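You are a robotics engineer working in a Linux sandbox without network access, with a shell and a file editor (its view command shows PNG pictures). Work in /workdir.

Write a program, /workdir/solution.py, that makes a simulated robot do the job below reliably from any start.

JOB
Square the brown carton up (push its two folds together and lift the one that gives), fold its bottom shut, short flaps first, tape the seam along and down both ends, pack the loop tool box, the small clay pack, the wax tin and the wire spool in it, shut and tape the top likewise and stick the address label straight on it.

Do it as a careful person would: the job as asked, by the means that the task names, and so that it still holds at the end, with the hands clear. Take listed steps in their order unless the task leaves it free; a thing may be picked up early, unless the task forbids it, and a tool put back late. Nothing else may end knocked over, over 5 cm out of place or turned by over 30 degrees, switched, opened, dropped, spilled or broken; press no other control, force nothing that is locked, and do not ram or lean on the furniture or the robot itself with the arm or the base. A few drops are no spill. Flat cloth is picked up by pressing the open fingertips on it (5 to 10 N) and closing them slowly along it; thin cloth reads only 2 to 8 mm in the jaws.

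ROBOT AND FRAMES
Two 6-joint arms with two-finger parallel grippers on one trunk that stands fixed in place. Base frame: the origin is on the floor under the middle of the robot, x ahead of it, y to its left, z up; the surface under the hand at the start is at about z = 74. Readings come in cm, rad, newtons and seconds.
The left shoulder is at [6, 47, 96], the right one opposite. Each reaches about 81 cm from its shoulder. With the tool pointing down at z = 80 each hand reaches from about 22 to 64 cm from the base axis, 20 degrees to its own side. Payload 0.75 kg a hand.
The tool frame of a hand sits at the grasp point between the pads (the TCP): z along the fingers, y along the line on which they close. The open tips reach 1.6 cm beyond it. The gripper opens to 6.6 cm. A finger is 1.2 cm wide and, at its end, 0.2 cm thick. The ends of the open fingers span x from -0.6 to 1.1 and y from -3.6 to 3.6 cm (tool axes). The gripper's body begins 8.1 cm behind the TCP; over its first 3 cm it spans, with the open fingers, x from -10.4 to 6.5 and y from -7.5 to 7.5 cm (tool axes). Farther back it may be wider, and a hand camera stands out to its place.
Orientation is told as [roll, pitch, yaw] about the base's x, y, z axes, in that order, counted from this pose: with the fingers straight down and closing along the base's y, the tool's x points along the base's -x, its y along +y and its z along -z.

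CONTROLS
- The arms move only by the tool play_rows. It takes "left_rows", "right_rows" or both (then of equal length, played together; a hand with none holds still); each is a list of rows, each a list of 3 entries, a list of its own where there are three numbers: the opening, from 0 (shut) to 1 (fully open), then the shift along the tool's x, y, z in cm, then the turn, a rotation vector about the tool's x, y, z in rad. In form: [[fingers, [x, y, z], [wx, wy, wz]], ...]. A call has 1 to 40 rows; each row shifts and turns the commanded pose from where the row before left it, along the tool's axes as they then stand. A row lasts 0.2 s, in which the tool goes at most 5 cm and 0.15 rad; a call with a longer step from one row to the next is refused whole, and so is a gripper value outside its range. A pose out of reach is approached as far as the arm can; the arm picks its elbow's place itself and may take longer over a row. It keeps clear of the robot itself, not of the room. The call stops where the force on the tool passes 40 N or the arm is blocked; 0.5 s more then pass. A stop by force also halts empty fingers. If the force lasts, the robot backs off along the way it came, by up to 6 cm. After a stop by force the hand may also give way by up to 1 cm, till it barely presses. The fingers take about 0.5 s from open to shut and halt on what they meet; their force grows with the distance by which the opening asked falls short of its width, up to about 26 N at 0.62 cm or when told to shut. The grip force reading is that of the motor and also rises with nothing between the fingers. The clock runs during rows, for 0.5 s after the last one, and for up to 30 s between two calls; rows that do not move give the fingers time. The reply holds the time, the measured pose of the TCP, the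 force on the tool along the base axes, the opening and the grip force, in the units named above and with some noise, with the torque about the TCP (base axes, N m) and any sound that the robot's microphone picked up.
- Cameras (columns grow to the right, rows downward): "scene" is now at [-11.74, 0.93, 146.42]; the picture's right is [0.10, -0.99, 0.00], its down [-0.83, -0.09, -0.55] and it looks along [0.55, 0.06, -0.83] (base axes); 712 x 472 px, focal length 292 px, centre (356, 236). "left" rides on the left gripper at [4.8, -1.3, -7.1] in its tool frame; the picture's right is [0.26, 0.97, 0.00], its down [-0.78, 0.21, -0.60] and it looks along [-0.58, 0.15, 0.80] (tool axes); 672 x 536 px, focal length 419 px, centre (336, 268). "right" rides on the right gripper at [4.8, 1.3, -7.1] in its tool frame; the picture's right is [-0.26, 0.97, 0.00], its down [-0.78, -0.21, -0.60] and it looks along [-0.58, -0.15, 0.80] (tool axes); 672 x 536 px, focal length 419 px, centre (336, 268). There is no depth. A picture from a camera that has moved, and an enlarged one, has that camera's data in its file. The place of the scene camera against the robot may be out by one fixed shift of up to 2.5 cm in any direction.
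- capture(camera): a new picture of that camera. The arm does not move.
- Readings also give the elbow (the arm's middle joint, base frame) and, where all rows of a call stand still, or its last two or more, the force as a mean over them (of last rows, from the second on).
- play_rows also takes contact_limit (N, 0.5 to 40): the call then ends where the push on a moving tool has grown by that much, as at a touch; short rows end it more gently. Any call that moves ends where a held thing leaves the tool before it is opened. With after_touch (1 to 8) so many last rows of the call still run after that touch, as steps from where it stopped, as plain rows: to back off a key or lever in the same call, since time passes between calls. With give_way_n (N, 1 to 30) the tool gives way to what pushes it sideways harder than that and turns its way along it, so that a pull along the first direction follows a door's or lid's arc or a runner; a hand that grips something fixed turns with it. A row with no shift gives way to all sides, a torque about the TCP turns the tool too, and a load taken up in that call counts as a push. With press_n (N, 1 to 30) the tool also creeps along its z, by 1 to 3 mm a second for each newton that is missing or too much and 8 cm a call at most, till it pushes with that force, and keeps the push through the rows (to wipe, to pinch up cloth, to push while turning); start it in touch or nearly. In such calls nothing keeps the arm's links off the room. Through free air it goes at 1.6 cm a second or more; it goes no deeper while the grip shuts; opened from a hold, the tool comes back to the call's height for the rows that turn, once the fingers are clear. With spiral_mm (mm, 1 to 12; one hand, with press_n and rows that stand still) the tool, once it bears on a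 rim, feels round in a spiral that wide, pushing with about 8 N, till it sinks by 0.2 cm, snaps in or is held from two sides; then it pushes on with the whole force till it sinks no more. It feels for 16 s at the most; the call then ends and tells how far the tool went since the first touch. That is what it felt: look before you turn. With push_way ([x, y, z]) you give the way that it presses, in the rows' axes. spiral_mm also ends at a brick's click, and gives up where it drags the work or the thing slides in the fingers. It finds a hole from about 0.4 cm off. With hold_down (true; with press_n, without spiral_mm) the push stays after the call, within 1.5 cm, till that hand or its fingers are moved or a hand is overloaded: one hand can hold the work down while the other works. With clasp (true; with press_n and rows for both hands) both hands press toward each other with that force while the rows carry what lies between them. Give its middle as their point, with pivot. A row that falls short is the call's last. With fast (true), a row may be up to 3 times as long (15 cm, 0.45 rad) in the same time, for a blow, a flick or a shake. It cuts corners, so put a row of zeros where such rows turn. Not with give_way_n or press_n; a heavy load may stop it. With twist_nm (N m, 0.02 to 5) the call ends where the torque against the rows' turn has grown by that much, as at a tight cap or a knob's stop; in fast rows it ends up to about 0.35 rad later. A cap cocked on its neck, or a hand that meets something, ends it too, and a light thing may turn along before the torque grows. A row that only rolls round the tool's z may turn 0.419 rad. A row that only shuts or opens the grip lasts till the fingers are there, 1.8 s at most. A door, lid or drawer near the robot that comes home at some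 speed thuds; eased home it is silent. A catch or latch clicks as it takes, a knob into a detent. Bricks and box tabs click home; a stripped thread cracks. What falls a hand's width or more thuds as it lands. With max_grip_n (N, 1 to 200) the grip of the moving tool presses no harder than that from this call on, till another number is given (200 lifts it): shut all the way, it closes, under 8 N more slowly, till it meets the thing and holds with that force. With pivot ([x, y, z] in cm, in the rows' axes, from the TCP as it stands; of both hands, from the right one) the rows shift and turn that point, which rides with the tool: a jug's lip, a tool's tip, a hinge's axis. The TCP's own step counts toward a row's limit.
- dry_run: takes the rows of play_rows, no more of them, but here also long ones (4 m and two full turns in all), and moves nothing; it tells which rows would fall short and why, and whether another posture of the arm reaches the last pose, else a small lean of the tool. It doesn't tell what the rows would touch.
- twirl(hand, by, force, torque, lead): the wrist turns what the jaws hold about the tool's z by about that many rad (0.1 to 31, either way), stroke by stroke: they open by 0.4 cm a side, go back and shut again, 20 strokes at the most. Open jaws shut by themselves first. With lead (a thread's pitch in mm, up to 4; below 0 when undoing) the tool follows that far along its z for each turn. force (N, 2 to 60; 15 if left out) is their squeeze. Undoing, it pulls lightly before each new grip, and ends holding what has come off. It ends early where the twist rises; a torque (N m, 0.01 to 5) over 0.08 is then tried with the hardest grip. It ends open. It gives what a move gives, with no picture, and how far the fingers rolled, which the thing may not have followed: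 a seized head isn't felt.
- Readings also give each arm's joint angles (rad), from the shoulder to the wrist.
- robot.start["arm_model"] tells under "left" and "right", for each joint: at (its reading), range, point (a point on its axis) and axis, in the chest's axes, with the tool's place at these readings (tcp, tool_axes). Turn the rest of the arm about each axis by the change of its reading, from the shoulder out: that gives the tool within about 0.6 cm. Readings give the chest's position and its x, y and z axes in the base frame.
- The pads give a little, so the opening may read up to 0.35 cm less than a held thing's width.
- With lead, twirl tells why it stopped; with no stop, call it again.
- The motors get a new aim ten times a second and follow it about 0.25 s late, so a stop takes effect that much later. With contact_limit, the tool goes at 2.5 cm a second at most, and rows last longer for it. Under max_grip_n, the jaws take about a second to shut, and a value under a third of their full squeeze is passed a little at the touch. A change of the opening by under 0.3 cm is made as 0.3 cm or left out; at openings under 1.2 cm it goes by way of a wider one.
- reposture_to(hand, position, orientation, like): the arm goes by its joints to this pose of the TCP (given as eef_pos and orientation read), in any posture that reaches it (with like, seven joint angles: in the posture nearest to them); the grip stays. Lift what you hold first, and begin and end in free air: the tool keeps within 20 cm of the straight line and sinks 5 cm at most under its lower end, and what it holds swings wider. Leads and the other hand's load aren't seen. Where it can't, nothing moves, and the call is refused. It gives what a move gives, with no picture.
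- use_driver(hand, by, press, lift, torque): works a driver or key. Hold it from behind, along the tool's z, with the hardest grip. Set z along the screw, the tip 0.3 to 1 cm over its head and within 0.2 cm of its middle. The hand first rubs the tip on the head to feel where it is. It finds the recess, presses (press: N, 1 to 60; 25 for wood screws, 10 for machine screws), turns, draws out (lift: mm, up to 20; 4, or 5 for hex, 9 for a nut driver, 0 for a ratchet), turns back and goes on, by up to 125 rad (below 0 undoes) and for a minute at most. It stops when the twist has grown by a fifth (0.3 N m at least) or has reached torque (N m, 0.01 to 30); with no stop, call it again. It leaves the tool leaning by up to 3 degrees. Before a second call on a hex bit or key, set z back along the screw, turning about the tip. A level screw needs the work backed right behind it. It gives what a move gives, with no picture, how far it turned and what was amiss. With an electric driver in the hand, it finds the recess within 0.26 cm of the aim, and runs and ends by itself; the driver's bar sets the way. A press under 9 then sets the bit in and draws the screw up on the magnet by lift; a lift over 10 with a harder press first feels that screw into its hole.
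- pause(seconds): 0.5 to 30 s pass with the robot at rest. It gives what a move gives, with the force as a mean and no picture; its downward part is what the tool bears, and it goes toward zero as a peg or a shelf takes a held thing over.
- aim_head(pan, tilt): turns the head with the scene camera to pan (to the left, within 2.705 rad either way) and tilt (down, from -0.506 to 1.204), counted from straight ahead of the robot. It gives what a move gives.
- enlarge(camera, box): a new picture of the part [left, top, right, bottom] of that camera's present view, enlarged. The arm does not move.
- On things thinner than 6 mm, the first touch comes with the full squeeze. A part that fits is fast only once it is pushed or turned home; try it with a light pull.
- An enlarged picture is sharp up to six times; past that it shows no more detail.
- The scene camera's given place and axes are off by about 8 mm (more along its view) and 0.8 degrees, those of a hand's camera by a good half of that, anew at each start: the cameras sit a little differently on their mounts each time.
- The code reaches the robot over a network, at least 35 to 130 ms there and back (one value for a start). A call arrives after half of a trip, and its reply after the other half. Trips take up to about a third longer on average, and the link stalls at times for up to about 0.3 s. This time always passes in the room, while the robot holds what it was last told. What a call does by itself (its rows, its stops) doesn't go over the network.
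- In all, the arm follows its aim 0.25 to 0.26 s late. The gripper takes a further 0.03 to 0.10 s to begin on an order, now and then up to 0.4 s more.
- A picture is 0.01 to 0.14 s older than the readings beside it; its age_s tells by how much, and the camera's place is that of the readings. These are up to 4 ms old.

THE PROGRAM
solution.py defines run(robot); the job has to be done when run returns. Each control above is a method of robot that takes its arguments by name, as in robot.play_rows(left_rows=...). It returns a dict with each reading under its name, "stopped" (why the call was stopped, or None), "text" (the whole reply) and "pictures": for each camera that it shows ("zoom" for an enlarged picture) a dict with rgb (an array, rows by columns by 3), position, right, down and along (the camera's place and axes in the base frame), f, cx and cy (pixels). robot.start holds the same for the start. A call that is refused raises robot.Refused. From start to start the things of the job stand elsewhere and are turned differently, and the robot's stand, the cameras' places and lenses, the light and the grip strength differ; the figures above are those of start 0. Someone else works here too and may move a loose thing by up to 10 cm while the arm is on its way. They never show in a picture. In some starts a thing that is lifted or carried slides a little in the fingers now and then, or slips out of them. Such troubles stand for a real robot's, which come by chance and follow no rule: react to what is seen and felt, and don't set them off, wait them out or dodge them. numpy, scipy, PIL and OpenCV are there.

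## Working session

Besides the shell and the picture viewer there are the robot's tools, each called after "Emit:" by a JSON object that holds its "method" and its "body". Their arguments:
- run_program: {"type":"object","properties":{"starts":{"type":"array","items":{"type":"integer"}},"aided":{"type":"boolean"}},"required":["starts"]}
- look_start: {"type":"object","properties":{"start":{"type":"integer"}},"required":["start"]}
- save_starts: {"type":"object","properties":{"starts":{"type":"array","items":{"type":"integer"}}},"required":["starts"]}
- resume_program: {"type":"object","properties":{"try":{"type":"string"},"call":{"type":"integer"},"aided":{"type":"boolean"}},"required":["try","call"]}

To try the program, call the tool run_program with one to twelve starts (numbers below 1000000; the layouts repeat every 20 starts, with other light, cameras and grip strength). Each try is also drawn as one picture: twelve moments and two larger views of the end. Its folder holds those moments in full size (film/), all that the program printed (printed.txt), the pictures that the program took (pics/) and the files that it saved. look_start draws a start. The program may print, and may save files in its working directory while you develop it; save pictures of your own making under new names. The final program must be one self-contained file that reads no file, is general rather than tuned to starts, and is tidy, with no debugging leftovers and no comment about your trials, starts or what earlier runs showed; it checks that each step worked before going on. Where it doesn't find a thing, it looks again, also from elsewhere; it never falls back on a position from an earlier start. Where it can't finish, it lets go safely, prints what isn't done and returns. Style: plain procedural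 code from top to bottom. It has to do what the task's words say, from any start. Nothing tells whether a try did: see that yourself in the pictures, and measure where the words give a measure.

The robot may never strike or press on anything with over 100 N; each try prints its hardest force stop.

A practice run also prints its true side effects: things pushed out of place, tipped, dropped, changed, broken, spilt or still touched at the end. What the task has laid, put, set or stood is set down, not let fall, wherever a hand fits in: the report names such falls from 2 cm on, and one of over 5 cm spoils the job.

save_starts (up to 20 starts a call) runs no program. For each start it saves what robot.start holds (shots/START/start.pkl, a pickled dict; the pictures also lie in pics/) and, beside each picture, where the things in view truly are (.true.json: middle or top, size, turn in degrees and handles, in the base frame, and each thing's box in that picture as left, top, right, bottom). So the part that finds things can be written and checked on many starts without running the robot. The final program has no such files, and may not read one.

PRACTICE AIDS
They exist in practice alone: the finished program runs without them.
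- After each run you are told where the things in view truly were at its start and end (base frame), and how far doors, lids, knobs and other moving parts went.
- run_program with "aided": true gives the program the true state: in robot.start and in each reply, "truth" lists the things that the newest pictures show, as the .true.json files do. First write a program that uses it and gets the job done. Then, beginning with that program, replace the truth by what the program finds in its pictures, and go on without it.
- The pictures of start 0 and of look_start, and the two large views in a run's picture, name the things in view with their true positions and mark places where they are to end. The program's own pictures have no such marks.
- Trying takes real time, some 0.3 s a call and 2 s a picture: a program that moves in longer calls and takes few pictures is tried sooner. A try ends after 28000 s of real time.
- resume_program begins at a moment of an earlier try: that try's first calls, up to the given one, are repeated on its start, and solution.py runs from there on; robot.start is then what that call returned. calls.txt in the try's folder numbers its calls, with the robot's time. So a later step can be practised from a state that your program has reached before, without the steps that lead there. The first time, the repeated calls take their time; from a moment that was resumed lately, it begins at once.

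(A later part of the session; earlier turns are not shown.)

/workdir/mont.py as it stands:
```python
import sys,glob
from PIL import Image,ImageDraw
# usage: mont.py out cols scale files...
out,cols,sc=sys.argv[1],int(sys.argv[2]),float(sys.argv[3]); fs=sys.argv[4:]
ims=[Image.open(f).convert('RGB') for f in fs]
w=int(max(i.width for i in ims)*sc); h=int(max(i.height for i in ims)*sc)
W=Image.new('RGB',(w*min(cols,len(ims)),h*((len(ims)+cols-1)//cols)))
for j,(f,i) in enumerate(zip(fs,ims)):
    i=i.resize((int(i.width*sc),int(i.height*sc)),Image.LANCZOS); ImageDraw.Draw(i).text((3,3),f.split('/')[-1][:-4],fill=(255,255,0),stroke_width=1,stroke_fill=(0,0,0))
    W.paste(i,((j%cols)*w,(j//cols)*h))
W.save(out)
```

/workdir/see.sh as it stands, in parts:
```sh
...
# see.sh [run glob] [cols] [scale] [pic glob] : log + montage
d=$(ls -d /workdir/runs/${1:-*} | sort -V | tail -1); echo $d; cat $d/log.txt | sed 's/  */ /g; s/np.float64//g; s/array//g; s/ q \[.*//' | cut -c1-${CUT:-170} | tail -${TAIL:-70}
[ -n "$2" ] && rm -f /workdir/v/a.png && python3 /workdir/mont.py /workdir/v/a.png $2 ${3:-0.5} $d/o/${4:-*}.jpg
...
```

Emit:
{"method": "run_program", "body": {"starts": [0,2,3,5,7,9,12,13], "aided": true}}

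```text
start 0: the program ran to its end; ended at 730 s after 455 calls; force stops 0; side effects: none; picture: runs/125_start0/film.png
truly, at the start (base frame, cm): loop tool box middle [46.4, 32.8, 75.2], turned 85.0 degrees; brown carton inside top [46.0, -1.6, 81.8], turned -110.0 degrees; small clay pack middle [29.3, 13.8, 75.6], turned 82.0 degrees; wax tin middle [46.7, 15.9, 75.3], turned -165.0 degrees; wire spool middle [64.1, 35.3, 75.7], turned 173.0 degrees; address label middle [60.9, 23.7, 81.5], turned -104.0 degrees; lid middle [46.0, 52.5, 84.6], turned -90.0 degrees; shellac tub middle [46.0, 52.5, 79.4], turned -90.0 degrees; brown carton back bottom flap middle [36.8, -14.3, 75.1], turned to 0.0 degrees (shut 90.0, open 0.0); label feeder middle [63.5, 23.1, 77.7], turned -104.0 degrees; brown carton front bottom flap middle [41.8, -0.2, 74.2], turned to 0.0 degrees (shut 90.0, open 0.0); brown carton back wall middle [45.0, -17.2, 75.1], turned to 178.0 degrees (shut 90.0, open 0.0); brown carton left bottom flap middle [43.4, 3.0, 74.8], turned to 0.0 degrees (shut 90.0, open 0.0); brown carton left wall middle [51.1, 0.3, 74.8], turned to 2.0 degrees (shut 90.0, open 0.0); brown carton back top flap middle [53.1, -20.1, 75.1], turned to 0.0 degrees (shut 90.0, open 0.0); brown carton front top flap middle [58.1, -5.9, 74.2], turned to 0.0 degrees (shut 90.0, open 0.0)
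truly, at the end (base frame, cm): brown carton middle [29.8, -12.9, 86.4], turned -71.0 degrees; loop tool box middle [46.4, 32.8, 75.2], turned 85.0 degrees; brown carton inside top [37.1, -10.4, 90.6], turned -71.0 degrees; small clay pack middle [34.1, 29.4, 75.6], turned 180.0 degrees; wax tin middle [47.2, 16.9, 75.3], turned -167.0 degrees; wire spool middle [64.1, 35.3, 75.7], turned 173.0 degrees; address label middle [60.9, 23.7, 81.5], turned -104.0 degrees; lid middle [46.0, 52.5, 84.6], turned -90.0 degrees; lid middle [47.5, -62.7, 84.6], turned -98.0 degrees; shellac tub middle [46.0, 52.5, 79.4], turned -90.0 degrees; clay slip tub middle [47.5, -62.7, 79.4], turned -98.0 degrees; brown carton right bottom flap middle [40.8, -21.3, 94.6], turned to -0.0 degrees (shut 90.0, open 0.0); red tape gun middle [48.1, -33.6, 78.9], turned -104.0 degrees; brown carton right wall middle [40.8, -21.3, 86.4], turned to 87.1 degrees (shut 90.0, open 0.0)
truly, parts that move: brown carton back bottom flap turns from 90 (shut) to 0 (open) degrees: 0 at the start, -6.6 to 0.1 on the way, -1 at the end; brown carton front bottom flap turns from 90 (shut) to 0 (open) degrees: 0 at the start, 0 to 0.4 on the way, 0.4 at the end; brown carton back wall turns from 90 (shut) to 0 (open) degrees: 178 at the start, 45 to 178 on the way, 93 at the end; brown carton left bottom flap turns from 90 (shut) to 0 (open) degrees: 0 at the start, 0 to 0 on the way, -0 at the end; brown carton left wall turns from 90 (shut) to 0 (open) degrees: 2 at the start, 2 to 135 on the way, 88 at the end; brown carton back top flap turns from 90 (shut) to 0 (open) degrees: 0 at the start, 0 to 0.2 on the way, 0.2 at the end; brown carton front top flap turns from 90 (shut) to 0 (open) degrees: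 0 at the start, 0 to 1.3 on the way, 1.2 at the end; brown carton left top flap turns from 90 (shut) to 0 (open) degrees: 0 at the start, -0.1 to 0 on the way, -0.1 at the end
While trying to leave the tape gun lying in its place: the tape gun was not found
While trying to leave the tape gun lying in its place: the tape gun was not found
While trying to leave the tape gun lying in its place: the tape gun was not found
While trying to leave the tape gun lying in its place: the tape gun was not found
While trying to leave the tape gun lying in its place: the tape gun was not found
While trying to leave the tape gun lying in its place: the tape gun was not found
FAILED leave the tape gun lying in its place

start 2: the program ran to its end; ended at 794 s after 468 calls; force stops 0; side effects: none; picture: runs/125_start2/film.png
truly, at the start (base frame, cm): loop tool box middle [50.3, 21.0, 75.2], turned 1.0 degrees; brown carton inside top [46.1, -11.4, 81.8], turned -114.0 degrees; small clay pack middle [46.2, 11.0, 75.6], turned 69.0 degrees; wax tin middle [44.5, 29.7, 75.3], turned -152.0 degrees; wire spool middle [63.4, 33.4, 75.7], turned -176.0 degrees; address label middle [63.4, 15.1, 81.5], turned -78.0 degrees; brown carton front bottom flap middle [42.1, -9.6, 74.2], turned to 0.0 degrees (shut 90.0, open 0.0); brown carton left bottom flap middle [43.9, -6.5, 74.8], turned to 0.0 degrees (shut 90.0, open 0.0); brown carton back bottom flap middle [36.0, -23.3, 75.1], turned to 0.0 degrees (shut 90.0, open 0.0); brown carton left wall middle [51.4, -9.9, 74.8], turned to 2.0 degrees (shut 90.0, open 0.0); brown carton back wall middle [43.9, -26.8, 75.1], turned to 178.0 degrees (shut 90.0, open 0.0); brown carton left top flap middle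 [58.9, -13.2, 74.8], turned to 0.0 degrees (shut 90.0, open 0.0); brown carton front top flap middle [57.9, -16.6, 74.2], turned to 0.0 degrees (shut 90.0, open 0.0); brown carton back top flap middle [51.8, -30.3, 75.1], turned to 0.0 degrees (shut 90.0, open 0.0); lid middle [51.0, 42.5, 84.6], turned -90.0 degrees; shellac tub middle [51.0, 42.5, 79.4], turned -90.0 degrees
truly, at the end (base frame, cm): brown carton middle [50.0, -13.1, 74.2], turned -114.0 degrees; loop tool box middle [50.3, 21.0, 75.2], turned 1.0 degrees; brown carton inside top [46.1, -11.4, 81.8], turned -114.0 degrees; small clay pack middle [46.2, 11.0, 75.6], turned 69.0 degrees; wax tin middle [44.5, 29.7, 75.3], turned -152.0 degrees; wire spool middle [63.4, 33.4, 75.7], turned -176.0 degrees; address label middle [63.4, 15.1, 81.5], turned -78.0 degrees; lid middle [51.0, 42.5, 84.6], turned -90.0 degrees; lid middle [51.0, -72.0, 84.6], turned -90.0 degrees; shellac tub middle [51.0, 42.5, 79.4], turned -90.0 degrees; clay slip tub middle [51.0, -72.0, 79.4], turned -90.0 degrees
truly, parts that move: brown carton front bottom flap turns from 90 (shut) to 0 (open) degrees: 0 at the start, 0 to 0 on the way, 0 at the end; brown carton left bottom flap turns from 90 (shut) to 0 (open) degrees: 0 at the start, 0 to 0 on the way, 0 at the end; brown carton back bottom flap turns from 90 (shut) to 0 (open) degrees: 0 at the start, 0 to 0 on the way, 0 at the end; brown carton left wall turns from 90 (shut) to 0 (open) degrees: 2 at the start, 2 to 2 on the way, 2 at the end; brown carton back wall turns from 90 (shut) to 0 (open) degrees: 178 at the start, 178 to 178 on the way, 178 at the end; brown carton left top flap turns from 90 (shut) to 0 (open) degrees: 0 at the start, 0 to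 0 on the way, 0 at the end; brown carton front top flap turns from 90 (shut) to 0 (open) degrees: 0 at the start, 0 to 0 on the way, 0 at the end; brown carton back top flap turns from 90 (shut) to 0 (open) degrees: 0 at the start, 0 to 0 on the way, 0 at the end
While trying to calibrate on the flat carton: the flat carton has been moved
While trying to calibrate on the flat carton: the flat carton has been moved
While trying to calibrate on the flat carton: the flat carton has been moved
While trying to calibrate on the flat carton: the flat carton has been moved
While trying to calibrate on the flat carton: the flat carton has been moved
While trying to calibrate on the flat carton: the flat carton has been moved
FAILED calibrate on the flat carton

start 3: the program ran to its end; ended at 510 s after 296 calls; force stops 0; side effects: none; picture: runs/125_start3/film.png
truly, at the start (base frame, cm): brown carton middle [45.1, -12.6, 74.2], turned -91.0 degrees; loop tool box middle [35.9, 27.6, 75.2], turned 18.0 degrees; brown carton inside top [40.9, -12.6, 81.8], turned -91.0 degrees; small clay pack middle [49.7, 19.0, 75.6], turned 4.0 degrees; wax tin middle [47.7, 9.2, 75.3], turned 6.0 degrees; wire spool middle [40.6, 11.6, 75.7], turned -81.0 degrees; address label middle [62.2, 14.0, 81.5], turned -90.0 degrees; brown carton front bottom flap middle [36.5, -12.5, 74.2], turned to 0.0 degrees (shut 90.0, open 0.0); brown carton left bottom flap middle [36.9, -9.0, 74.8], turned to 0.0 degrees (shut 90.0, open 0.0); brown carton back bottom flap middle [36.3, -27.5, 75.1], turned to 0.0 degrees (shut 90.0, open 0.0); brown carton left wall middle [45.2, -9.1, 74.8], turned to 2.0 degrees (shut 90.0, open 0.0); brown carton back wall middle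 [45.0, -27.6, 75.1], turned to 178.0 degrees (shut 90.0, open 0.0); brown carton front top flap middle [53.8, -12.7, 74.2], turned to 0.0 degrees (shut 90.0, open 0.0); brown carton left top flap middle [53.4, -9.2, 74.8], turned to 0.0 degrees (shut 90.0, open 0.0); brown carton back top flap middle [53.6, -27.7, 75.1], turned to 0.0 degrees (shut 90.0, open 0.0); lid middle [46.0, 42.5, 84.6], turned -90.0 degrees
truly, at the end (base frame, cm): brown carton middle [29.2, -15.0, 86.4], turned -75.0 degrees; loop tool box middle [35.9, 27.6, 75.2], turned 18.0 degrees; brown carton inside top [36.7, -13.0, 90.6], turned -75.0 degrees; small clay pack middle [49.7, 19.0, 75.6], turned 4.0 degrees; wax tin middle [48.2, 10.6, 75.3], turned 4.0 degrees; wire spool middle [39.6, 15.3, 75.7], turned 159.0 degrees; address label middle [62.2, 14.0, 81.5], turned -90.0 degrees; lid middle [46.0, 42.5, 84.6], turned -90.0 degrees; lid middle [46.0, -72.0, 84.6], turned -90.0 degrees; brown carton right bottom flap middle [39.6, -24.0, 94.6], turned to -0.0 degrees (shut 90.0, open 0.0); shellac tub middle [46.0, 42.5, 79.4], turned -90.0 degrees; clay slip tub middle [46.0, -72.0, 79.4], turned -90.0 degrees; brown carton right wall middle [39.6, -24.0, 86.4], turned to 88.5 degrees (shut 90.0, open 0.0); brown carton front bottom flap middle [29.3, -15.0, 95.0], turned to 0.2 degrees (shut 90.0, open 0.0)
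truly, parts that move: brown carton front bottom flap turns from 90 (shut) to 0 (open) degrees: 0 at the start, 0 to 0.2 on the way, 0.2 at the end; brown carton left bottom flap turns from 90 (shut) to 0 (open) degrees: 0 at the start, 0 to 0 on the way, -0 at the end; brown carton back bottom flap turns from 90 (shut) to 0 (open) degrees: 0 at the start, -6.6 to 0.6 on the way, 0.6 at the end; brown carton left wall turns from 90 (shut) to 0 (open) degrees: 2 at the start, 2 to 135 on the way, 88.5 at the end; brown carton back wall turns from 90 (shut) to 0 (open) degrees: 178 at the start, 45 to 178 on the way, 91.5 at the end; brown carton front top flap turns from 90 (shut) to 0 (open) degrees: 0 at the start, 0 to 1.3 on the way, 1.3 at the end; brown carton left top flap turns from 90 (shut) to 0 (open) degrees: 0 at the start, 0 to 0 on the way, -0 at the end; brown carton back top flap turns from 90 (shut) to 0 (open) degrees: 0 at the start, 0 to 0.1 on the way, 0.1 at the end
While trying to leave the tape gun lying in its place: the tape gun lies where it cannot be gripped
While trying to leave the tape gun lying in its place: the tape gun lies where it cannot be gripped
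While trying to leave the tape gun lying in its place: the tape gun lies where it cannot be gripped
While trying to leave the tape gun lying in its place: the tape gun lies where it cannot be gripped
While trying to leave the tape gun lying in its place: the tape gun lies where it cannot be gripped
While trying to leave the tape gun lying in its place: the tape gun lies where it cannot be gripped
FAILED leave the tape gun lying in its place

start 5: the program ran to its end; ended at 967 s after 493 calls; force stops 1, the hardest at 45 N; side effects: none; picture: runs/125_start5/film.png
truly, at the start (base frame, cm): brown carton middle [38.8, -6.3, 74.2], turned -69.0 degrees; loop tool box middle [42.8, 19.4, 75.2], turned -95.0 degrees; brown carton inside top [34.9, -7.8, 81.8], turned -69.0 degrees; small clay pack middle [29.7, 13.9, 75.6], turned 61.0 degrees; wax tin middle [33.9, 30.2, 75.3], turned -60.0 degrees; wire spool middle [53.4, 39.9, 75.7], turned 54.0 degrees; address label middle [54.7, 15.0, 81.5], turned -67.0 degrees; brown carton left bottom flap middle [29.8, -6.0, 74.8], turned to 0.0 degrees (shut 90.0, open 0.0); brown carton left wall middle [37.5, -3.0, 74.8], turned to 2.0 degrees (shut 90.0, open 0.0); brown carton front bottom flap middle [30.7, -9.4, 74.2], turned to 0.0 degrees (shut 90.0, open 0.0); brown carton left top flap middle [45.2, 0.0, 74.8], turned to 0.0 degrees (shut 90.0, open 0.0); brown carton front top flap middle [46.8, -3.1, 74.2], turned to 0.0 degrees (shut 90.0, open 0.0); brown carton back bottom flap middle [36.2, -23.4, 75.1], turned to 0.0 degrees (shut 90.0, open 0.0); brown carton back wall middle [44.2, -20.2, 75.1], turned to 178.0 degrees (shut 90.0, open 0.0); brown carton back top flap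 middle [52.3, -17.1, 75.1], turned to 0.0 degrees (shut 90.0, open 0.0); lid middle [41.0, 47.5, 84.6], turned -90.0 degrees
truly, at the end (base frame, cm): brown carton middle [26.2, -13.4, 86.4], turned -73.0 degrees; loop tool box middle [42.8, 19.4, 75.2], turned -95.0 degrees; brown carton inside top [33.5, -11.1, 90.6], turned -73.0 degrees; small clay pack middle [47.7, 31.2, 75.6], turned 140.0 degrees; wax tin middle [33.9, 30.2, 75.3], turned -60.0 degrees; wire spool middle [53.4, 39.9, 75.7], turned 54.0 degrees; address label middle [54.7, 15.0, 81.5], turned -67.0 degrees; lid middle [41.0, 47.5, 84.6], turned -90.0 degrees; lid middle [41.0, -67.2, 84.6], turned -90.0 degrees; shellac tub middle [41.0, 47.5, 79.4], turned -90.0 degrees; clay slip tub middle [41.0, -67.2, 79.4], turned -90.0 degrees; red tape gun middle [43.8, -43.2, 76.9], turned 5.0 degrees; brown carton right wall middle [36.9, -22.0, 86.4], turned to 88.0 degrees (shut 90.0, open 0.0); brown carton right bottom flap middle [35.9, -18.4, 90.3], turned to 97.7 degrees (shut 90.0, open 0.0)
truly, parts that move: brown carton left bottom flap turns from 90 (shut) to 0 (open) degrees: 0 at the start, -0.7 to 165.3 on the way, 100.5 at the end; brown carton left wall turns from 90 (shut) to 0 (open) degrees: 2 at the start, 2 to 135 on the way, 88 at the end; brown carton front bottom flap turns from 90 (shut) to 0 (open) degrees: 0 at the start, -25.3 to 90.7 on the way, 90.6 at the end; brown carton left top flap turns from 90 (shut) to 0 (open) degrees: 0 at the start, 0 to 0 on the way, -0 at the end; brown carton front top flap turns from 90 (shut) to 0 (open) degrees: 0 at the start, 0 to 1.9 on the way, 1.2 at the end; brown carton back bottom flap turns from 90 (shut) to 0 (open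) degrees: 0 at the start, -24.7 to 90.6 on the way, 90.5 at the end; brown carton back wall turns from 90 (shut) to 0 (open) degrees: 178 at the start, 45 to 178 on the way, 92 at the end; brown carton back top flap turns from 90 (shut) to 0 (open) degrees: 0 at the start, -0.4 to 1.4 on the way, 0.6 at the end
While trying to leave the tape gun lying in its place: stopped in row 4 (right hand): the force on the tool passed its limit at 45 N (the readings are from after the stop); the commanded pose is now the measured one

start 7: the program ran to its end; ended at 610 s after 299 calls; force stops 0; side effects: none; picture: runs/125_start7/film.png
truly, at the start (base frame, cm): brown carton middle [40.6, -8.0, 74.2], turned -65.0 degrees; loop tool box middle [40.3, 17.1, 75.2], turned -104.0 degrees; brown carton inside top [36.8, -9.8, 81.8], turned -65.0 degrees; small clay pack middle [50.1, 35.8, 75.6], turned -172.0 degrees; wax tin middle [29.6, 9.2, 75.3], turned 97.0 degrees; wire spool middle [30.0, 25.2, 75.7], turned -90.0 degrees; address label middle [53.6, 18.5, 81.5], turned -54.0 degrees; lid middle [41.0, 47.5, 84.6], turned -90.0 degrees; label feeder middle [55.7, 20.1, 77.7], turned -54.0 degrees; brown carton left bottom flap middle [31.7, -8.3, 74.8], turned to 0.0 degrees (shut 90.0, open 0.0); brown carton front bottom flap middle [32.8, -11.7, 74.2], turned to 0.0 degrees (shut 90.0, open 0.0); brown carton left wall middle [39.1, -4.9, 74.8], turned to 2.0 degrees (shut 90.0, open 0.0); shellac tub middle [41.0, 47.5, 79.4], turned -90.0 degrees; brown carton left top flap middle [46.6, -1.4, 74.8], turned to 0.0 degrees (shut 90.0, open 0.0); brown carton front top flap middle [48.4, -4.4, 74.2], turned to 0.0 degrees (shut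 90.0, open 0.0); brown carton back bottom flap middle [39.1, -25.3, 75.1], turned to 0.0 degrees (shut 90.0, open 0.0)
truly, at the end (base frame, cm): brown carton middle [28.4, -14.7, 86.4], turned -75.0 degrees; loop tool box middle [41.3, 21.8, 75.2], turned -100.0 degrees; brown carton inside top [35.8, -12.8, 90.6], turned -75.0 degrees; small clay pack middle [50.1, 35.8, 75.6], turned -172.0 degrees; wax tin middle [37.3, 31.4, 75.3], turned 157.0 degrees; wire spool middle [30.0, 25.2, 75.7], turned -90.0 degrees; address label middle [53.6, 18.5, 81.5], turned -54.0 degrees; brown carton right bottom flap middle [38.7, -23.9, 94.6], turned to -0.0 degrees (shut 90.0, open 0.0); brown carton right wall middle [38.8, -23.9, 86.4], turned to 87.8 degrees (shut 90.0, open 0.0); brown carton back bottom flap middle [43.4, -11.4, 95.0], turned to -0.2 degrees (shut 90.0, open 0.0); red tape gun middle [56.8, -48.2, 76.9], turned -1.0 degrees; leaflet middle [76.2, -15.5, 87.3], turned -98.0 degrees; brown carton back wall middle [43.4, -11.4, 86.4], turned to 92.2 degrees (shut 90.0, open 0.0); lid middle [41.0, 47.5, 84.6], turned -90.0 degrees; brown carton right top flap middle [38.7, -23.9, 78.2], turned to 0.1 degrees (shut 90.0, open 0.0); lid middle [77.5, -55.2, 84.6], turned -112.0 degrees
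truly, parts that move: brown carton left bottom flap turns from 90 (shut) to 0 (open) degrees: 0 at the start, 0 to 0 on the way, -0 at the end; brown carton front bottom flap turns from 90 (shut) to 0 (open) degrees: 0 at the start, 0 to 0.1 on the way, 0.1 at the end; brown carton left wall turns from 90 (shut) to 0 (open) degrees: 2 at the start, 2 to 135 on the way, 87.8 at the end; brown carton left top flap turns from 90 (shut) to 0 (open) degrees: 0 at the start, 0 to 0 on the way, -0 at the end; brown carton front top flap turns from 90 (shut) to 0 (open) degrees: 0 at the start, 0 to 1.3 on the way, 1.3 at the end; brown carton back bottom flap turns from 90 (shut) to 0 (open) degrees: 0 at the start, -7.6 to 0 on the way, -0.2 at the end; brown carton back wall turns from 90 (shut) to 0 (open) degrees: 178 at the start, 45 to 178 on the way, 92.2 at the end; brown carton back top flap turns from 90 (shut) to 0 (open) degrees: 0 at the start, 0 to 0.1 on the way, 0.1 at the end
While trying to leave the tape gun lying in its place: the gun's handle is not in the right hand
FAILED leave the tape gun lying in its place

start 9: the program ran to its end; ended at 563 s after 347 calls; force stops 0; side effects: none; picture: runs/125_start9/film.png
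truly, at the start (base frame, cm): loop tool box middle [33.8, 10.9, 75.2], turned 12.0 degrees; brown carton inside top [33.6, -12.7, 81.8], turned -76.0 degrees; small clay pack middle [58.3, 37.4, 75.6], turned -20.0 degrees; wax tin middle [38.6, 20.4, 75.3], turned 109.0 degrees; wire spool middle [34.5, 31.1, 75.7], turned 176.0 degrees; address label middle [49.4, 16.7, 81.5], turned -65.0 degrees; lid middle [41.0, 47.5, 84.6], turned -90.0 degrees; brown carton left wall middle [36.8, -8.3, 74.8], turned to 2.0 degrees (shut 90.0, open 0.0); label feeder middle [51.8, 17.8, 77.7], turned -65.0 degrees; brown carton left bottom flap middle [28.8, -10.2, 74.8], turned to 0.0 degrees (shut 90.0, open 0.0); shellac tub middle [41.0, 47.5, 79.4], turned -90.0 degrees; brown carton front bottom flap middle [29.3, -13.7, 74.2], turned to 0.0 degrees (shut 90.0, open 0.0); brown carton left top flap middle [44.8, -6.3, 74.8], turned to 0.0 degrees (shut 90.0, open 0.0); brown carton front top flap middle [46.0, -9.6, 74.2], turned to 0.0 degrees (shut 90.0, open 0.0); brown carton back wall middle [41.2, -26.2, 75.1], turned to 178.0 degrees (shut 90.0, open 0.0); brown carton back bottom flap middle [32.8, -28.3, 75.1], turned to 0.0 degrees (shut 90.0, open 0.0)
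truly, at the end (base frame, cm): brown carton middle [28.5, -13.8, 86.4], turned -75.0 degrees; loop tool box middle [27.8, 39.7, 75.2], turned 80.0 degrees; brown carton inside top [35.9, -11.8, 90.6], turned -75.0 degrees; small clay pack middle [58.3, 37.4, 75.6], turned -20.0 degrees; wax tin middle [38.6, 20.4, 75.3], turned 109.0 degrees; wire spool middle [34.5, 31.1, 75.7], turned 176.0 degrees; address label middle [49.4, 16.7, 81.5], turned -65.0 degrees; lid middle [41.0, 47.5, 84.6], turned -90.0 degrees; lid middle [41.0, -67.0, 84.6], turned -90.0 degrees; shellac tub middle [41.0, 47.5, 79.4], turned -90.0 degrees; clay slip tub middle [41.0, -67.0, 79.4], turned -90.0 degrees; brown carton right bottom flap middle [38.9, -22.8, 94.6], turned to -0.0 degrees (shut 90.0, open 0.0); brown carton right wall middle [38.9, -22.8, 86.4], turned to 88.1 degrees (shut 90.0, open 0.0); brown carton front bottom flap middle [28.5, -13.8, 95.0], turned to 0.1 degrees (shut 90.0, open 0.0)
truly, parts that move: brown carton left wall turns from 90 (shut) to 0 (open) degrees: 2 at the start, 2 to 135 on the way, 88.1 at the end; brown carton left bottom flap turns from 90 (shut) to 0 (open) degrees: 0 at the start, 0 to 1 on the way, 1 at the end; brown carton front bottom flap turns from 90 (shut) to 0 (open) degrees: 0 at the start, 0 to 0.4 on the way, 0.1 at the end; brown carton left top flap turns from 90 (shut) to 0 (open) degrees: 0 at the start, 0 to 0 on the way, -0 at the end; brown carton front top flap turns from 90 (shut) to 0 (open) degrees: 0 at the start, 0 to 1.2 on the way, 1.2 at the end; brown carton back wall turns from 90 (shut) to 0 (open) degrees: 178 at the start, 45 to 178 on the way, 91.9 at the end; brown carton back bottom flap turns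 from 90 (shut) to 0 (open) degrees: 0 at the start, -6.5 to 0 on the way, -1.2 at the end; brown carton back top flap turns from 90 (shut) to 0 (open) degrees: 0 at the start, 0 to 0.1 on the way, 0.1 at the end
While trying to leave the tape gun lying in its place: the tape gun lies where it cannot be gripped
While trying to leave the tape gun lying in its place: the tape gun lies where it cannot be gripped
While trying to leave the tape gun lying in its place: the tape gun lies where it cannot be gripped
While trying to leave the tape gun lying in its place: the tape gun lies where it cannot be gripped
While trying to leave the tape gun lying in its place: the tape gun lies where it cannot be gripped
While trying to leave the tape gun lying in its place: the tape gun lies where it cannot be gripped
FAILED leave the tape gun lying in its place

start 12: the program ran to its end; ended at 620 s after 304 calls; force stops 0; side effects: none; picture: runs/125_start12/film.png
truly, at the start (base frame, cm): brown carton middle [46.8, -9.1, 74.2], turned -77.0 degrees; loop tool box middle [45.8, 16.2, 75.2], turned 32.0 degrees; brown carton inside top [42.7, -10.0, 81.8], turned -77.0 degrees; small clay pack middle [32.6, 15.7, 75.6], turned 1.0 degrees; wax tin middle [33.3, 30.4, 75.3], turned -177.0 degrees; wire spool middle [54.8, 31.3, 75.7], turned -152.0 degrees; address label middle [59.9, 14.1, 81.5], turned -76.0 degrees; lid middle [46.0, 47.5, 84.6], turned -90.0 degrees; shellac tub middle [46.0, 47.5, 79.4], turned -90.0 degrees; brown carton left bottom flap middle [38.0, -7.5, 74.8], turned to 0.0 degrees (shut 90.0, open 0.0); brown carton front bottom flap middle [38.4, -11.0, 74.2], turned to 0.0 degrees (shut 90.0, open 0.0); label feeder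 middle [62.4, 14.8, 77.7], turned -76.0 degrees; brown carton left wall middle [46.0, -5.7, 74.8], turned to 2.0 degrees (shut 90.0, open 0.0); brown carton back bottom flap middle [41.7, -25.6, 75.1], turned to 0.0 degrees (shut 90.0, open 0.0); brown carton left top flap middle [54.1, -3.9, 74.8], turned to 0.0 degrees (shut 90.0, open 0.0); brown carton front top flap middle [55.2, -7.2, 74.2], turned to 0.0 degrees (shut 90.0, open 0.0)
truly, at the end (base frame, cm): brown carton middle [28.9, -15.1, 86.4], turned -74.0 degrees; loop tool box middle [45.8, 16.2, 75.2], turned 32.0 degrees; brown carton inside top [36.3, -13.0, 90.6], turned -74.0 degrees; small clay pack middle [40.1, 24.2, 75.6], turned 41.0 degrees; wax tin middle [33.3, 30.4, 75.3], turned -177.0 degrees; wire spool middle [54.8, 31.3, 75.7], turned -152.0 degrees; address label middle [59.9, 14.1, 81.5], turned -76.0 degrees; red tape gun middle [62.4, -39.0, 78.9], turned -16.0 degrees; brown carton right bottom flap middle [39.3, -24.0, 94.6], turned to 0.1 degrees (shut 90.0, open 0.0); brown carton right wall middle [39.4, -24.0, 86.4], turned to 88.2 degrees (shut 90.0, open 0.0); lid middle [78.0, -56.0, 84.6], turned -90.0 degrees; brown carton back bottom flap middle [43.8, -11.3, 95.0], turned to -0.0 degrees (shut 90.0, open 0.0); brown carton right top flap middle [39.3, -24.0, 78.2], turned to -0.0 degrees (shut 90.0, open 0.0); brown carton back wall middle [43.8, -11.3, 86.4], turned to 91.8 degrees (shut 90.0, open 0.0); mould soap tub middle [78.0, -56.0, 79.4], turned -90.0 degrees; lid middle [46.0, -67.5, 84.6], turned -88.0 degrees
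truly, parts that move: brown carton left bottom flap turns from 90 (shut) to 0 (open) degrees: 0 at the start, 0 to 0 on the way, -0 at the end; brown carton front bottom flap turns from 90 (shut) to 0 (open) degrees: 0 at the start, 0 to 0.3 on the way, 0.2 at the end; brown carton left wall turns from 90 (shut) to 0 (open) degrees: 2 at the start, 2 to 135 on the way, 88.2 at the end; brown carton back bottom flap turns from 90 (shut) to 0 (open) degrees: 0 at the start, -7.5 to 0 on the way, -0 at the end; brown carton left top flap turns from 90 (shut) to 0 (open) degrees: 0 at the start, 0 to 0 on the way, -0 at the end; brown carton front top flap turns from 90 (shut) to 0 (open) degrees: 0 at the start, 0 to 1.4 on the way, 1.4 at the end; brown carton back wall turns from 90 (shut) to 0 (open) degrees: 178 at the start, 45 to 178 on the way, 91.8 at the end; brown carton back top flap turns from 90 (shut) to 0 (open) degrees: 0 at the start, 0 to 0 on the way, 0 at the end
While trying to make room: the clay pack has been moved
While trying to leave the tape gun lying in its place: the gun's handle is not in the right hand
FAILED leave the tape gun lying in its place

start 13: the program ran to its end; ended at 417 s after 274 calls; force stops 0; side effects: none; picture: runs/125_start13/film.png
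truly, at the start (base frame, cm): brown carton middle [42.2, -6.5, 74.2], turned -59.0 degrees; loop tool box middle [55.9, 34.5, 75.2], turned 171.0 degrees; brown carton inside top [38.6, -8.6, 81.8], turned -59.0 degrees; small clay pack middle [44.7, 14.4, 75.6], turned 60.0 degrees; wax tin middle [33.1, 19.7, 75.3], turned -53.0 degrees; wire spool middle [32.7, 39.3, 75.7], turned 145.0 degrees; address label middle [60.5, 21.2, 81.5], turned -94.0 degrees; brown carton left bottom flap middle [33.3, -7.7, 74.8], turned to 0.0 degrees (shut 90.0, open 0.0); brown carton left wall middle [40.4, -3.5, 74.8], turned to 2.0 degrees (shut 90.0, open 0.0); brown carton front bottom flap middle [34.8, -10.9, 74.2], turned to 0.0 degrees (shut 90.0, open 0.0); brown carton left top flap middle [47.5, 0.7, 74.8], turned to 0.0 degrees (shut 90.0, open 0.0); brown carton front top flap middle [49.6, -2.1, 74.2], turned to 0.0 degrees (shut 90.0, open 0.0); brown carton back bottom flap middle [42.4, -23.8, 75.1], turned to 0.0 degrees (shut 90.0, open 0.0); brown carton back wall middle [49.8, -19.4, 75.1], turned to 178.0 degrees (shut 90.0, open 0.0); lid middle [46.0, 47.5, 84.6], turned -90.0 degrees; brown carton back top flap middle [57.3, -15.0, 75.1], turned to 0.0 degrees (shut 90.0, open 0.0)
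truly, at the end (base frame, cm): brown carton middle [28.5, -14.8, 86.4], turned -74.0 degrees; loop tool box middle [55.9, 34.5, 75.2], turned 171.0 degrees; brown carton inside top [35.8, -12.7, 90.6], turned -74.0 degrees; small clay pack middle [45.0, 15.0, 75.6], turned 61.0 degrees; wax tin middle [33.1, 19.7, 75.3], turned -53.0 degrees; wire spool middle [32.7, 39.3, 75.7], turned 145.0 degrees; address label middle [60.5, 21.2, 81.5], turned -94.0 degrees; lid middle [46.0, 47.5, 84.6], turned -90.0 degrees; lid middle [46.0, -67.0, 84.6], turned -90.0 degrees; brown carton right bottom flap middle [38.9, -23.7, 94.6], turned to 0.0 degrees (shut 90.0, open 0.0); shellac tub middle [46.0, 47.5, 79.4], turned -90.0 degrees; clay slip tub middle [46.0, -67.0, 79.4], turned -90.0 degrees; brown carton right wall middle [38.9, -23.7, 86.4], turned to 88.3 degrees (shut 90.0, open 0.0); brown carton front bottom flap middle [28.5, -14.8, 95.0], turned to 0.1 degrees (shut 90.0, open 0.0)
truly, parts that move: brown carton left bottom flap turns from 90 (shut) to 0 (open) degrees: 0 at the start, 0 to 0 on the way, -0 at the end; brown carton left wall turns from 90 (shut) to 0 (open) degrees: 2 at the start, 2 to 135 on the way, 88.3 at the end; brown carton front bottom flap turns from 90 (shut) to 0 (open) degrees: 0 at the start, 0 to 0.1 on the way, 0.1 at the end; brown carton left top flap turns from 90 (shut) to 0 (open) degrees: 0 at the start, 0 to 0 on the way, -0 at the end; brown carton front top flap turns from 90 (shut) to 0 (open) degrees: 0 at the start, 0 to 1.3 on the way, 1.3 at the end; brown carton back bottom flap turns from 90 (shut) to 0 (open) degrees: 0 at the start, -8.2 to 0 on the way, -0.5 at the end; brown carton back wall turns from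 90 (shut) to 0 (open) degrees: 178 at the start, 45 to 178 on the way, 91.7 at the end; brown carton back top flap turns from 90 (shut) to 0 (open) degrees: 0 at the start, 0 to 0.1 on the way, 0.1 at the end
While trying to leave the tape gun lying in its place: the tape gun lies where it cannot be gripped
While trying to leave the tape gun lying in its place: the tape gun lies where it cannot be gripped
While trying to leave the tape gun lying in its place: the tape gun lies where it cannot be gripped
While trying to leave the tape gun lying in its place: the tape gun lies where it cannot be gripped
While trying to leave the tape gun lying in its place: the tape gun lies where it cannot be gripped
While trying to leave the tape gun lying in its place: the tape gun lies where it cannot be gripped
While trying to leave the tape gun lying in its place: the tape gun lies where it cannot be gripped
FAILED leave the tape gun lying in its place
```

```bash
cd /workdir; for s in 0 3 5 7 9 12 13; do echo "--- $s"; sed -n '/== done 4/,$p' runs/125_start$s/log.txt | sed 's/  */ /g' | grep -E "gun |note (topple|replace)|dropped|MISHAP|STOP" | grep -v "^==" | uniq -f1 | cut -c1-110 | head -16; done; grep -h "note right tub" runs/125_*/log.txt | tr '\n' ';'
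```

```text
--- 0
[192] gun 0.74 0 [ 52.1 -36.6 4.9] next 0.0 err [-0.1 0.3 -0. ] 5.0 0
dropped
[216] gun 0.76 0 [ 30.8 -44.8 -111.8] next 0.84 err [-0.1 0.5 -0. ] -113.0 0
[216] note replace 1.5 1 -15 0 1.9
[244] gun 0.64 0 [ 54. -36.8 3. ] next 0.84
[247] gun 0.85 0 [ 54.4 -37.2 0.8] next 0.0 err [ 0.1 -0. -0. ] 2.0 0
dropped
[270] gun 0.44 2 [ 50.9 -46.4 -74.2] next 0.8 err [ 4.8 -6.2 -2.5] -57.0 90
[270] note topple 1 1 0 2.4
[278] gun -0.12 2 [ 47.1 -37. -105.8] next 0.4 err [ 0.1 0.5 -0.1] -104.0 90
[279] gun -0.12 2 [ 47.2 -37.1 -102.4] next 0.41 err [ 0. 0.4 -0.1] -104.0 90
[280] gun -0.11 2 [ 47.1 -37. -103.9] next 0.39 err [-0. 0.5 -0.1] -104.0 90
[284] gun 0.00 4 [ 48.9 -16. -77.6] next 0.82 err [ 1.6 13.9 -0.7] -104.0 90
[288] gun 0.00 4 [ 48.1 -16.1 -73.5] next 0.71 err [ 1.1 13.8 -0.7] -104.0 90
[292] gun -0.06 1 [ 49.8 -37.2 141.8] next -1.48 err [ 4.1 -6.9 -2.5] -104.0 90
[292] MISHAP the tape gun was not found
--- 3
[171] gun 0.80 0 [ 52.5 -47.2 3. ] next 0.0 err [ 0.2 -0.2 -0. ] 5.0 0
dropped
[195] gun 0.84 2 [ 50.8 -45.5 62.2] next 0.96 err [-0.1 0. -0.1] 60.0 90
[195] note topple 1 1 25 2.6
[203] gun 0.82 0 [ 62.2 -52.6 42. ] next 0.85
[203] note replace 7 1 0 0 -2.5
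[203] MISHAP the tape gun lies where it cannot be gripped
[219] gun 0.83 0 [ 62.2 -52.6 42. ] next 0.85
[219] note replace 7 1 0 0 -2.5
[219] MISHAP the tape gun lies where it cannot be gripped
[235] gun 0.83 0 [ 62.2 -52.6 42. ] next 0.85
[235] note replace 7 1 0 0 -2.5
[235] MISHAP the tape gun lies where it cannot be gripped
[251] gun 0.83 0 [ 62.2 -52.6 42. ] next 0.85
[251] note replace 7 1 0 0 -2.5
[251] MISHAP the tape gun lies where it cannot be gripped
--- 5
[182] gun 0.69 0 [ 47.5 -42.8 3.4] next 0.0 err [ 0.2 -0.7 -0. ] 5.0 0
dropped
[206] gun 0.76 0 [ 48.2 -42.8 31.1] next 1.0 err [ 2.2 -1.9 -2. ] 54.0 90
[206] note replace 4 1 0 0 2.3
 [209] STOP stopped in row 4 (right hand): the force on the tool passed its limit at 45 N (the readings are fr
[209] MISHAP stopped in row 4 (right hand): the force on the tool passed its limit at 45 N (the readings are f
[227] gun 0.79 2 [ 46.8 -41. 54.8] next 1.0 err [ 0.5 -0.5 -0.1] 54.0 90
[227] note topple 1 -1 25 2.6
[235] gun 0.83 0 [ 57.5 -49.2 29.6] next 0.89
[235] note replace 1.5 1 -15 0 1.9
[261] gun 0.82 0 [ 48.6 -42.2 4.5] next 0.84 err [ 0.4 -0.4 -0. ] 5.0 0
[264] gun 0.67 0 [ 48.6 -42.8 3. ] next 0.0 err [ 0.4 -0.8 -0. ] 5.0 0
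dropped
[288] gun 0.78 0 [ 52.9 -43.8 72.8] next 0.85 err [ 0.6 -0.4 -0. ] 73.0 0
[288] note replace 4 1 -15 0 2.1
[315] gun 0.82 0 [ 48.1 -42.2 4.5] next 0.84 err [ 0.4 -0.3 -0. ] 5.0 0
--- 7
[194] gun 0.83 0 [ 47.2 -42.2 4.5] next 0.0 err [ 0. -0.3 -0. ] 5.0 0
dropped
[220] gun 0.81 0 [ 45.1 -43.8 105. ] next 0.85 err [ 0.6 -0.5 -0. ] 105.0 0
[220] note replace 4 1 0 0 2.3
 [236] STOP stopped in row 13 (right hand): the held thing left the tool; the commanded pose is now the measur
[236] MISHAP the gun's handle is not in the right hand
[254] gun 0.84 2 [ 53. -48.8 -61.5] next 0.67 err [ 0.6 -0.1 -0.1] -62.0 90
[254] note topple -1 1 25 1.8
[262] gun 0.59 2 [ 65.6 -51.9 -51.4] next 0.85
[262] note topple -1 1 25 1.8
[270] gun 0.81 4 [ 70.6 -46.9 153. ] next 0.96
[270] note topple 1 1 25 -2.4
[278] gun 0.73 4 [ 71.6 -43.6 166.5] next 0.91
[278] note topple 1 1 25 -2.4
[286] gun 0.60 4 [ 69.6 -39. -178.5] next 0.92
[286] note topple 1 1 25 -2.4
--- 9
[168] gun 0.96 0 [ 47.5 -42. 4.9] next 0.0 err [ 0.3 -0.1 -0. ] 5.0 0
dropped
[192] gun 0.80 0 [ 55.8 -39.5 93.8] next 0.8
[192] note replace 4 1 0 0 2.3
[220] gun 0.83 0 [ 47.5 -42.4 3.4] next 0.84 err [ 0. -0.1 -0. ] 4.0 0
[223] gun 0.95 0 [ 47.6 -42.4 3.8] next 0.0 err [ 0.2 -0.2 -0. ] 4.0 0
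dropped
[246] gun 0.75 2 [ 46.6 -40.6 120.8] next 0.83 err [ 0.6 -0.4 -0.1] 121.0 90
[246] note topple 1 1 25 2.6
[254] gun 0.42 0 [ 58.4 -34.2 105.4] next 0.77
[254] note replace 7 1 0 0 -2.5
[254] MISHAP the tape gun lies where it cannot be gripped
[270] gun 0.42 0 [ 58.4 -34.2 105. ] next 0.77
[270] note replace 7 1 0 0 -2.5
[270] MISHAP the tape gun lies where it cannot be gripped
[286] gun 0.42 0 [ 58.4 -34.2 105. ] next 0.77
--- 12
[200] gun 0.88 0 [ 52.9 -42. 3.8] next 0.0 err [ 0.6 0. -0. ] 5.0 0
dropped
[226] gun 0.86 0 [ 54.1 -54.8 5.6] next 0.85 err [-0.3 -0.1 -0. ] 6.0 0
[226] note replace 7 1 15 0 0.2
 [241] STOP stopped in row 11 (right hand): the held thing left the tool; the commanded pose is now the measur
[241] MISHAP the gun's handle is not in the right hand
[259] gun 0.56 2 [ 65.1 -53.6 -57. ] next 0.81
[259] note topple -1 -1 25 1.8
[267] gun 0.66 2 [ 67.1 -46.6 -31.5] next 1.0
[267] note topple -1 1 25 1.0
[275] gun 0.49 3 [ 58.5 -36.1 -189.4] next 0.91
[275] note topple 1 1 25 2.6
[283] gun 0.48 3 [ 58.5 -36.1 170.2] next 0.86
[283] note topple 1 1 25 2.6
[291] gun 0.48 3 [ 58.5 -36.1 -189.8] next 0.87
[291] note topple 1 1 25 2.6
--- 13
[142] gun 0.91 0 [ 53.1 -41.6 4.5] next 0.0 err [ 0.9 0.3 -0. ] 5.0 0
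dropped
[165] gun 0.47 0 [ 66.4 -33. 122.6] next 0.78
[165] note replace 7 1 0 0 -2.5
[165] MISHAP the tape gun lies where it cannot be gripped
[181] gun 0.47 0 [ 66.4 -33. 123. ] next 0.78
[181] note replace 7 1 0 0 -2.5
[181] MISHAP the tape gun lies where it cannot be gripped
[197] gun 0.47 0 [ 66.4 -33. 123. ] next 0.77
[197] note replace 7 1 0 0 -2.5
[197] MISHAP the tape gun lies where it cannot be gripped
[213] gun 0.47 0 [ 66.4 -33. 123. ] next 0.77
[213] note replace 7 1 0 0 -2.5
[213] MISHAP the tape gun lies where it cannot be gripped
[229] gun 0.47 0 [ 66.4 -33. 123. ] next 0.77
[229] note replace 7 1 0 0 -2.5
[73] note right tub 77.3 [ 45.5 -61.5 -80. ];[72] note right tub 78.9 [ 45.5 -66.5 -80. ];[74] note right tub 81.0 [ 47.  -66.5 -80. ];[75] note right tub 83.2 [ 46.  -71.5 -80. ];[73] note right tub 87.9 [ 41.5 -67.  -80. ];[73] note right tub 78.8 [ 41.5 -67.  -80. ];[73] note right tub 78.2 [ 41. -67. -80.];
```

```bash
cd /workdir; grep -A12 "note replace" runs/125_start7/log.txt | sed 's/  */ /g' | cut -c1-130 | head -12;  grep -A12 "note replace" runs/125_start12/log.txt | sed 's/  */ /g'| cut -c1-130 | head -10; grep -A12 "note replace" runs/125_start9/log.txt | sed 's/  */ /g'| cut -c1-130 | head -11; python3 mont.py v/a.png 4 0.52 runs/125_start7/o/02{2,3}*film*.jpg runs/125_start7/o/0{254,262,270}_gun.jpg runs/125_start0/o/0{270,278}_gun.jpg runs/125_start9/o/0254_gun.jpg runs/125_start13/o/0165_gun.jpg runs/125_start3/o/0203_gun.jpg runs/125_start5/o/0206_gun.jpg runs/125_start12/o/0275_gun.jpg
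```

```text
[220] note replace 4 1 0 0 2.3
[225] gripped r tip [ 50.7 -55.6 74.8] e [-0.3 -0.1 -0.3] er [ 0. 0. -0.] F [1. 0. 5.] w 2.2 q [-0.2 0.7 1.6 0. 0.9 -2. ]
 lay [ 62. -43. 99.] e [-0. 0.3 0.4] F [1. 1. 5.] 2.23
 [236] STOP stopped in row 13 (right hand): the held thing left the tool; the commanded pose is now the measured one
[236] MISHAP the gun's handle is not in the right hand
[236] at l tip [ 25. 54.9 108.5] e [ 0.2 -0.1 0.1] er [-0. 0. -0.] F [ 0. -1. 0.] w 6.12 q [-0.4 -0.5 1.9 0. 1.7 -0.4]
[236] at r tip [ 49.8 -44.9 95.2] e [ 1.4 -0.1 -0. ] er [-0. -1. 0.] F [-1. -1. -1.] w 0.0 q [ 0. 0. 1.9 0. 0.7 -0.1]
where lay_gun:387 < replace_gun:421 < tidy_gun:431
[254] gun 0.84 2 [ 53. -48.8 -61.5] next 0.67 err [ 0.6 -0.1 -0.1] -62.0 90
[254] note topple -1 1 25 1.8
[262] gun 0.59 2 [ 65.6 -51.9 -51.4] next 0.85
[262] note topple -1 1 25 1.8
[226] note replace 7 1 15 0 0.2
[231] gripped r tip [ 38.9 -58.8 74.7] e [-0.1 0. -0.4] er [ 0. -0. -0.] F [ 1. -2. 3.] w 2.2 q [-0.4 0.4 2.3 0.5 0.3 -1. ]
 lay [ 65. -43. 102.] e [-0.2 0.2 -0. ] F [2. 0. 3.] 2.23
 [241] STOP stopped in row 11 (right hand): the held thing left the tool; the commanded pose is now the measured one
[241] MISHAP the gun's handle is not in the right hand
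[241] at l tip [ 24.8 54.9 108.2] e [ 0. -0.1 -0.2] er [-0. 0. -0.] F [-2. -1. -2.] w 5.92 q [-0.4 -0.5 1.9 -0. 1.7 -0.4]
[241] at r tip [ 56. -44.3 98.4] e [4.4 0.3 0.4] er [ 0. -4. 0.] F [ 0. -0. 0.] w 0.0 q [ 0. 0.2 1.7 0. 0.8 -0. ]
where lay_gun:387 < replace_gun:421 < tidy_gun:431
[259] gun 0.56 2 [ 65.1 -53.6 -57. ] next 0.81
[259] note topple -1 -1 25 1.8
[192] note replace 4 1 0 0 2.3
[199] gripped r tip [ 58.9 -52. 74.9] e [-0.3 0.2 -0.2] er [-0. 0. 0.] F [ 0. -0. 5.] w 2.22 q [-0.1 0.9 1.2 -0. 1.1 -1.7]
 lay [ 61. -43. 99.] e [ 0.2 -0.2 0.5] F [1. 1. 5.] 2.2
 lay [ 48. -45. 96.] e [ 0.1 -0.1 -0.3] F [ 6. 1. -2.] 2.28
 lay [ 41. -45. 94.] e [-0.1 -0. -0.4] F [ 6. 1. -3.] 2.28
 lay [ 36. -46. 90.] e [ 0.2 -0. -0.1] F [ 6. 2. -3.] 2.32
 lay [ 35. -46. 84.] e [ 0.1 -0.2 0.1] F [0. 0. 1.] 2.3
 lay [ 35. -46. 77.] e [ 0.1 -0. 0.2] F [-6. -1. 8.] 2.22
[220] gun 0.83 0 [ 47.5 -42.4 3.4] next 0.84 err [ 0. -0.1 -0. ] 4.0 0
== done 6 leave the tape gun lying in its place tries 2 call 220 t 423.2
[223] gun 0.95 0 [ 47.6 -42.4 3.8] next 0.0 err [ 0.2 -0.2 -0. ] 4.0 0Traceback (most recent call last):
  File "/workdir/mont.py", line 5, in <module>
    ims=[Image.open(f).convert('RGB') for f in fs]
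         ~~~~~~~~~~^^^
    fp = builtins.open(filename, "rb")
FileNotFoundError: [Errno 2] No such file or directory: 'runs/125_start7/o/022*film*.jpg'
```

View /workdir/v/a.png

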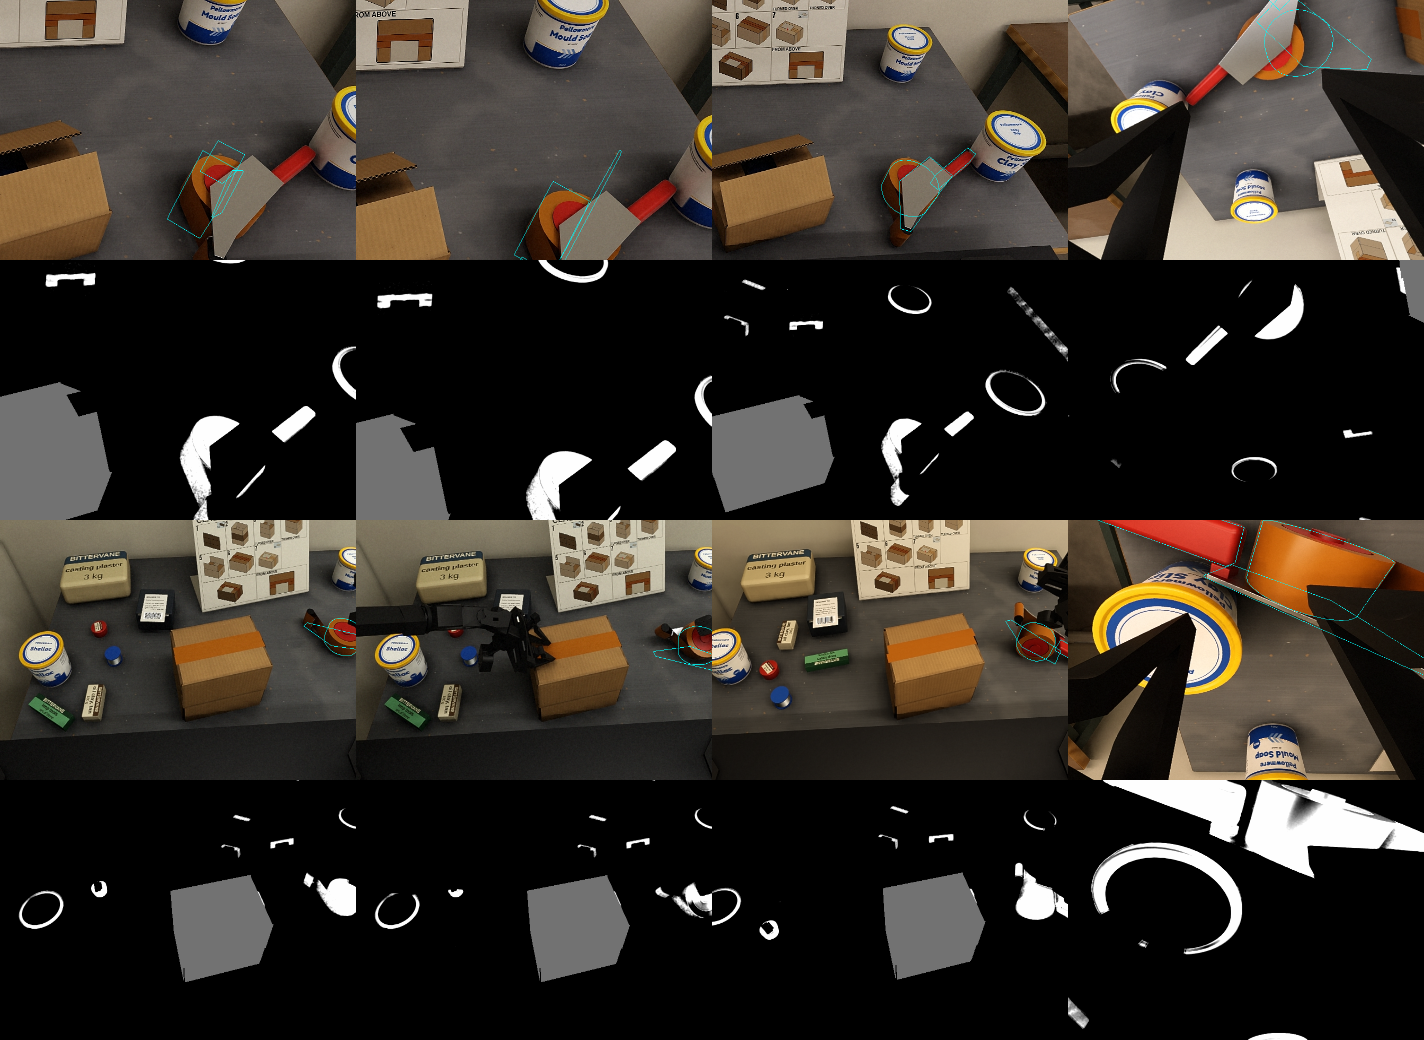

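```bash
cd /workdir; python3 mont.py v/a.png 4 0.52 runs/125_start7/o/*film*.jpg runs/125_start7/o/0{254,262,270}_gun.jpg runs/125_start0/o/0{270,278}_gun.jpg runs/125_start9/o/0254_gun.jpg runs/125_start13/o/0165_gun.jpg runs/125_start3/o/0203_gun.jpg runs/125_start5/o/0206_gun.jpg runs/125_start12/o/0275_gun.jpg
```

```text
(no output)
```

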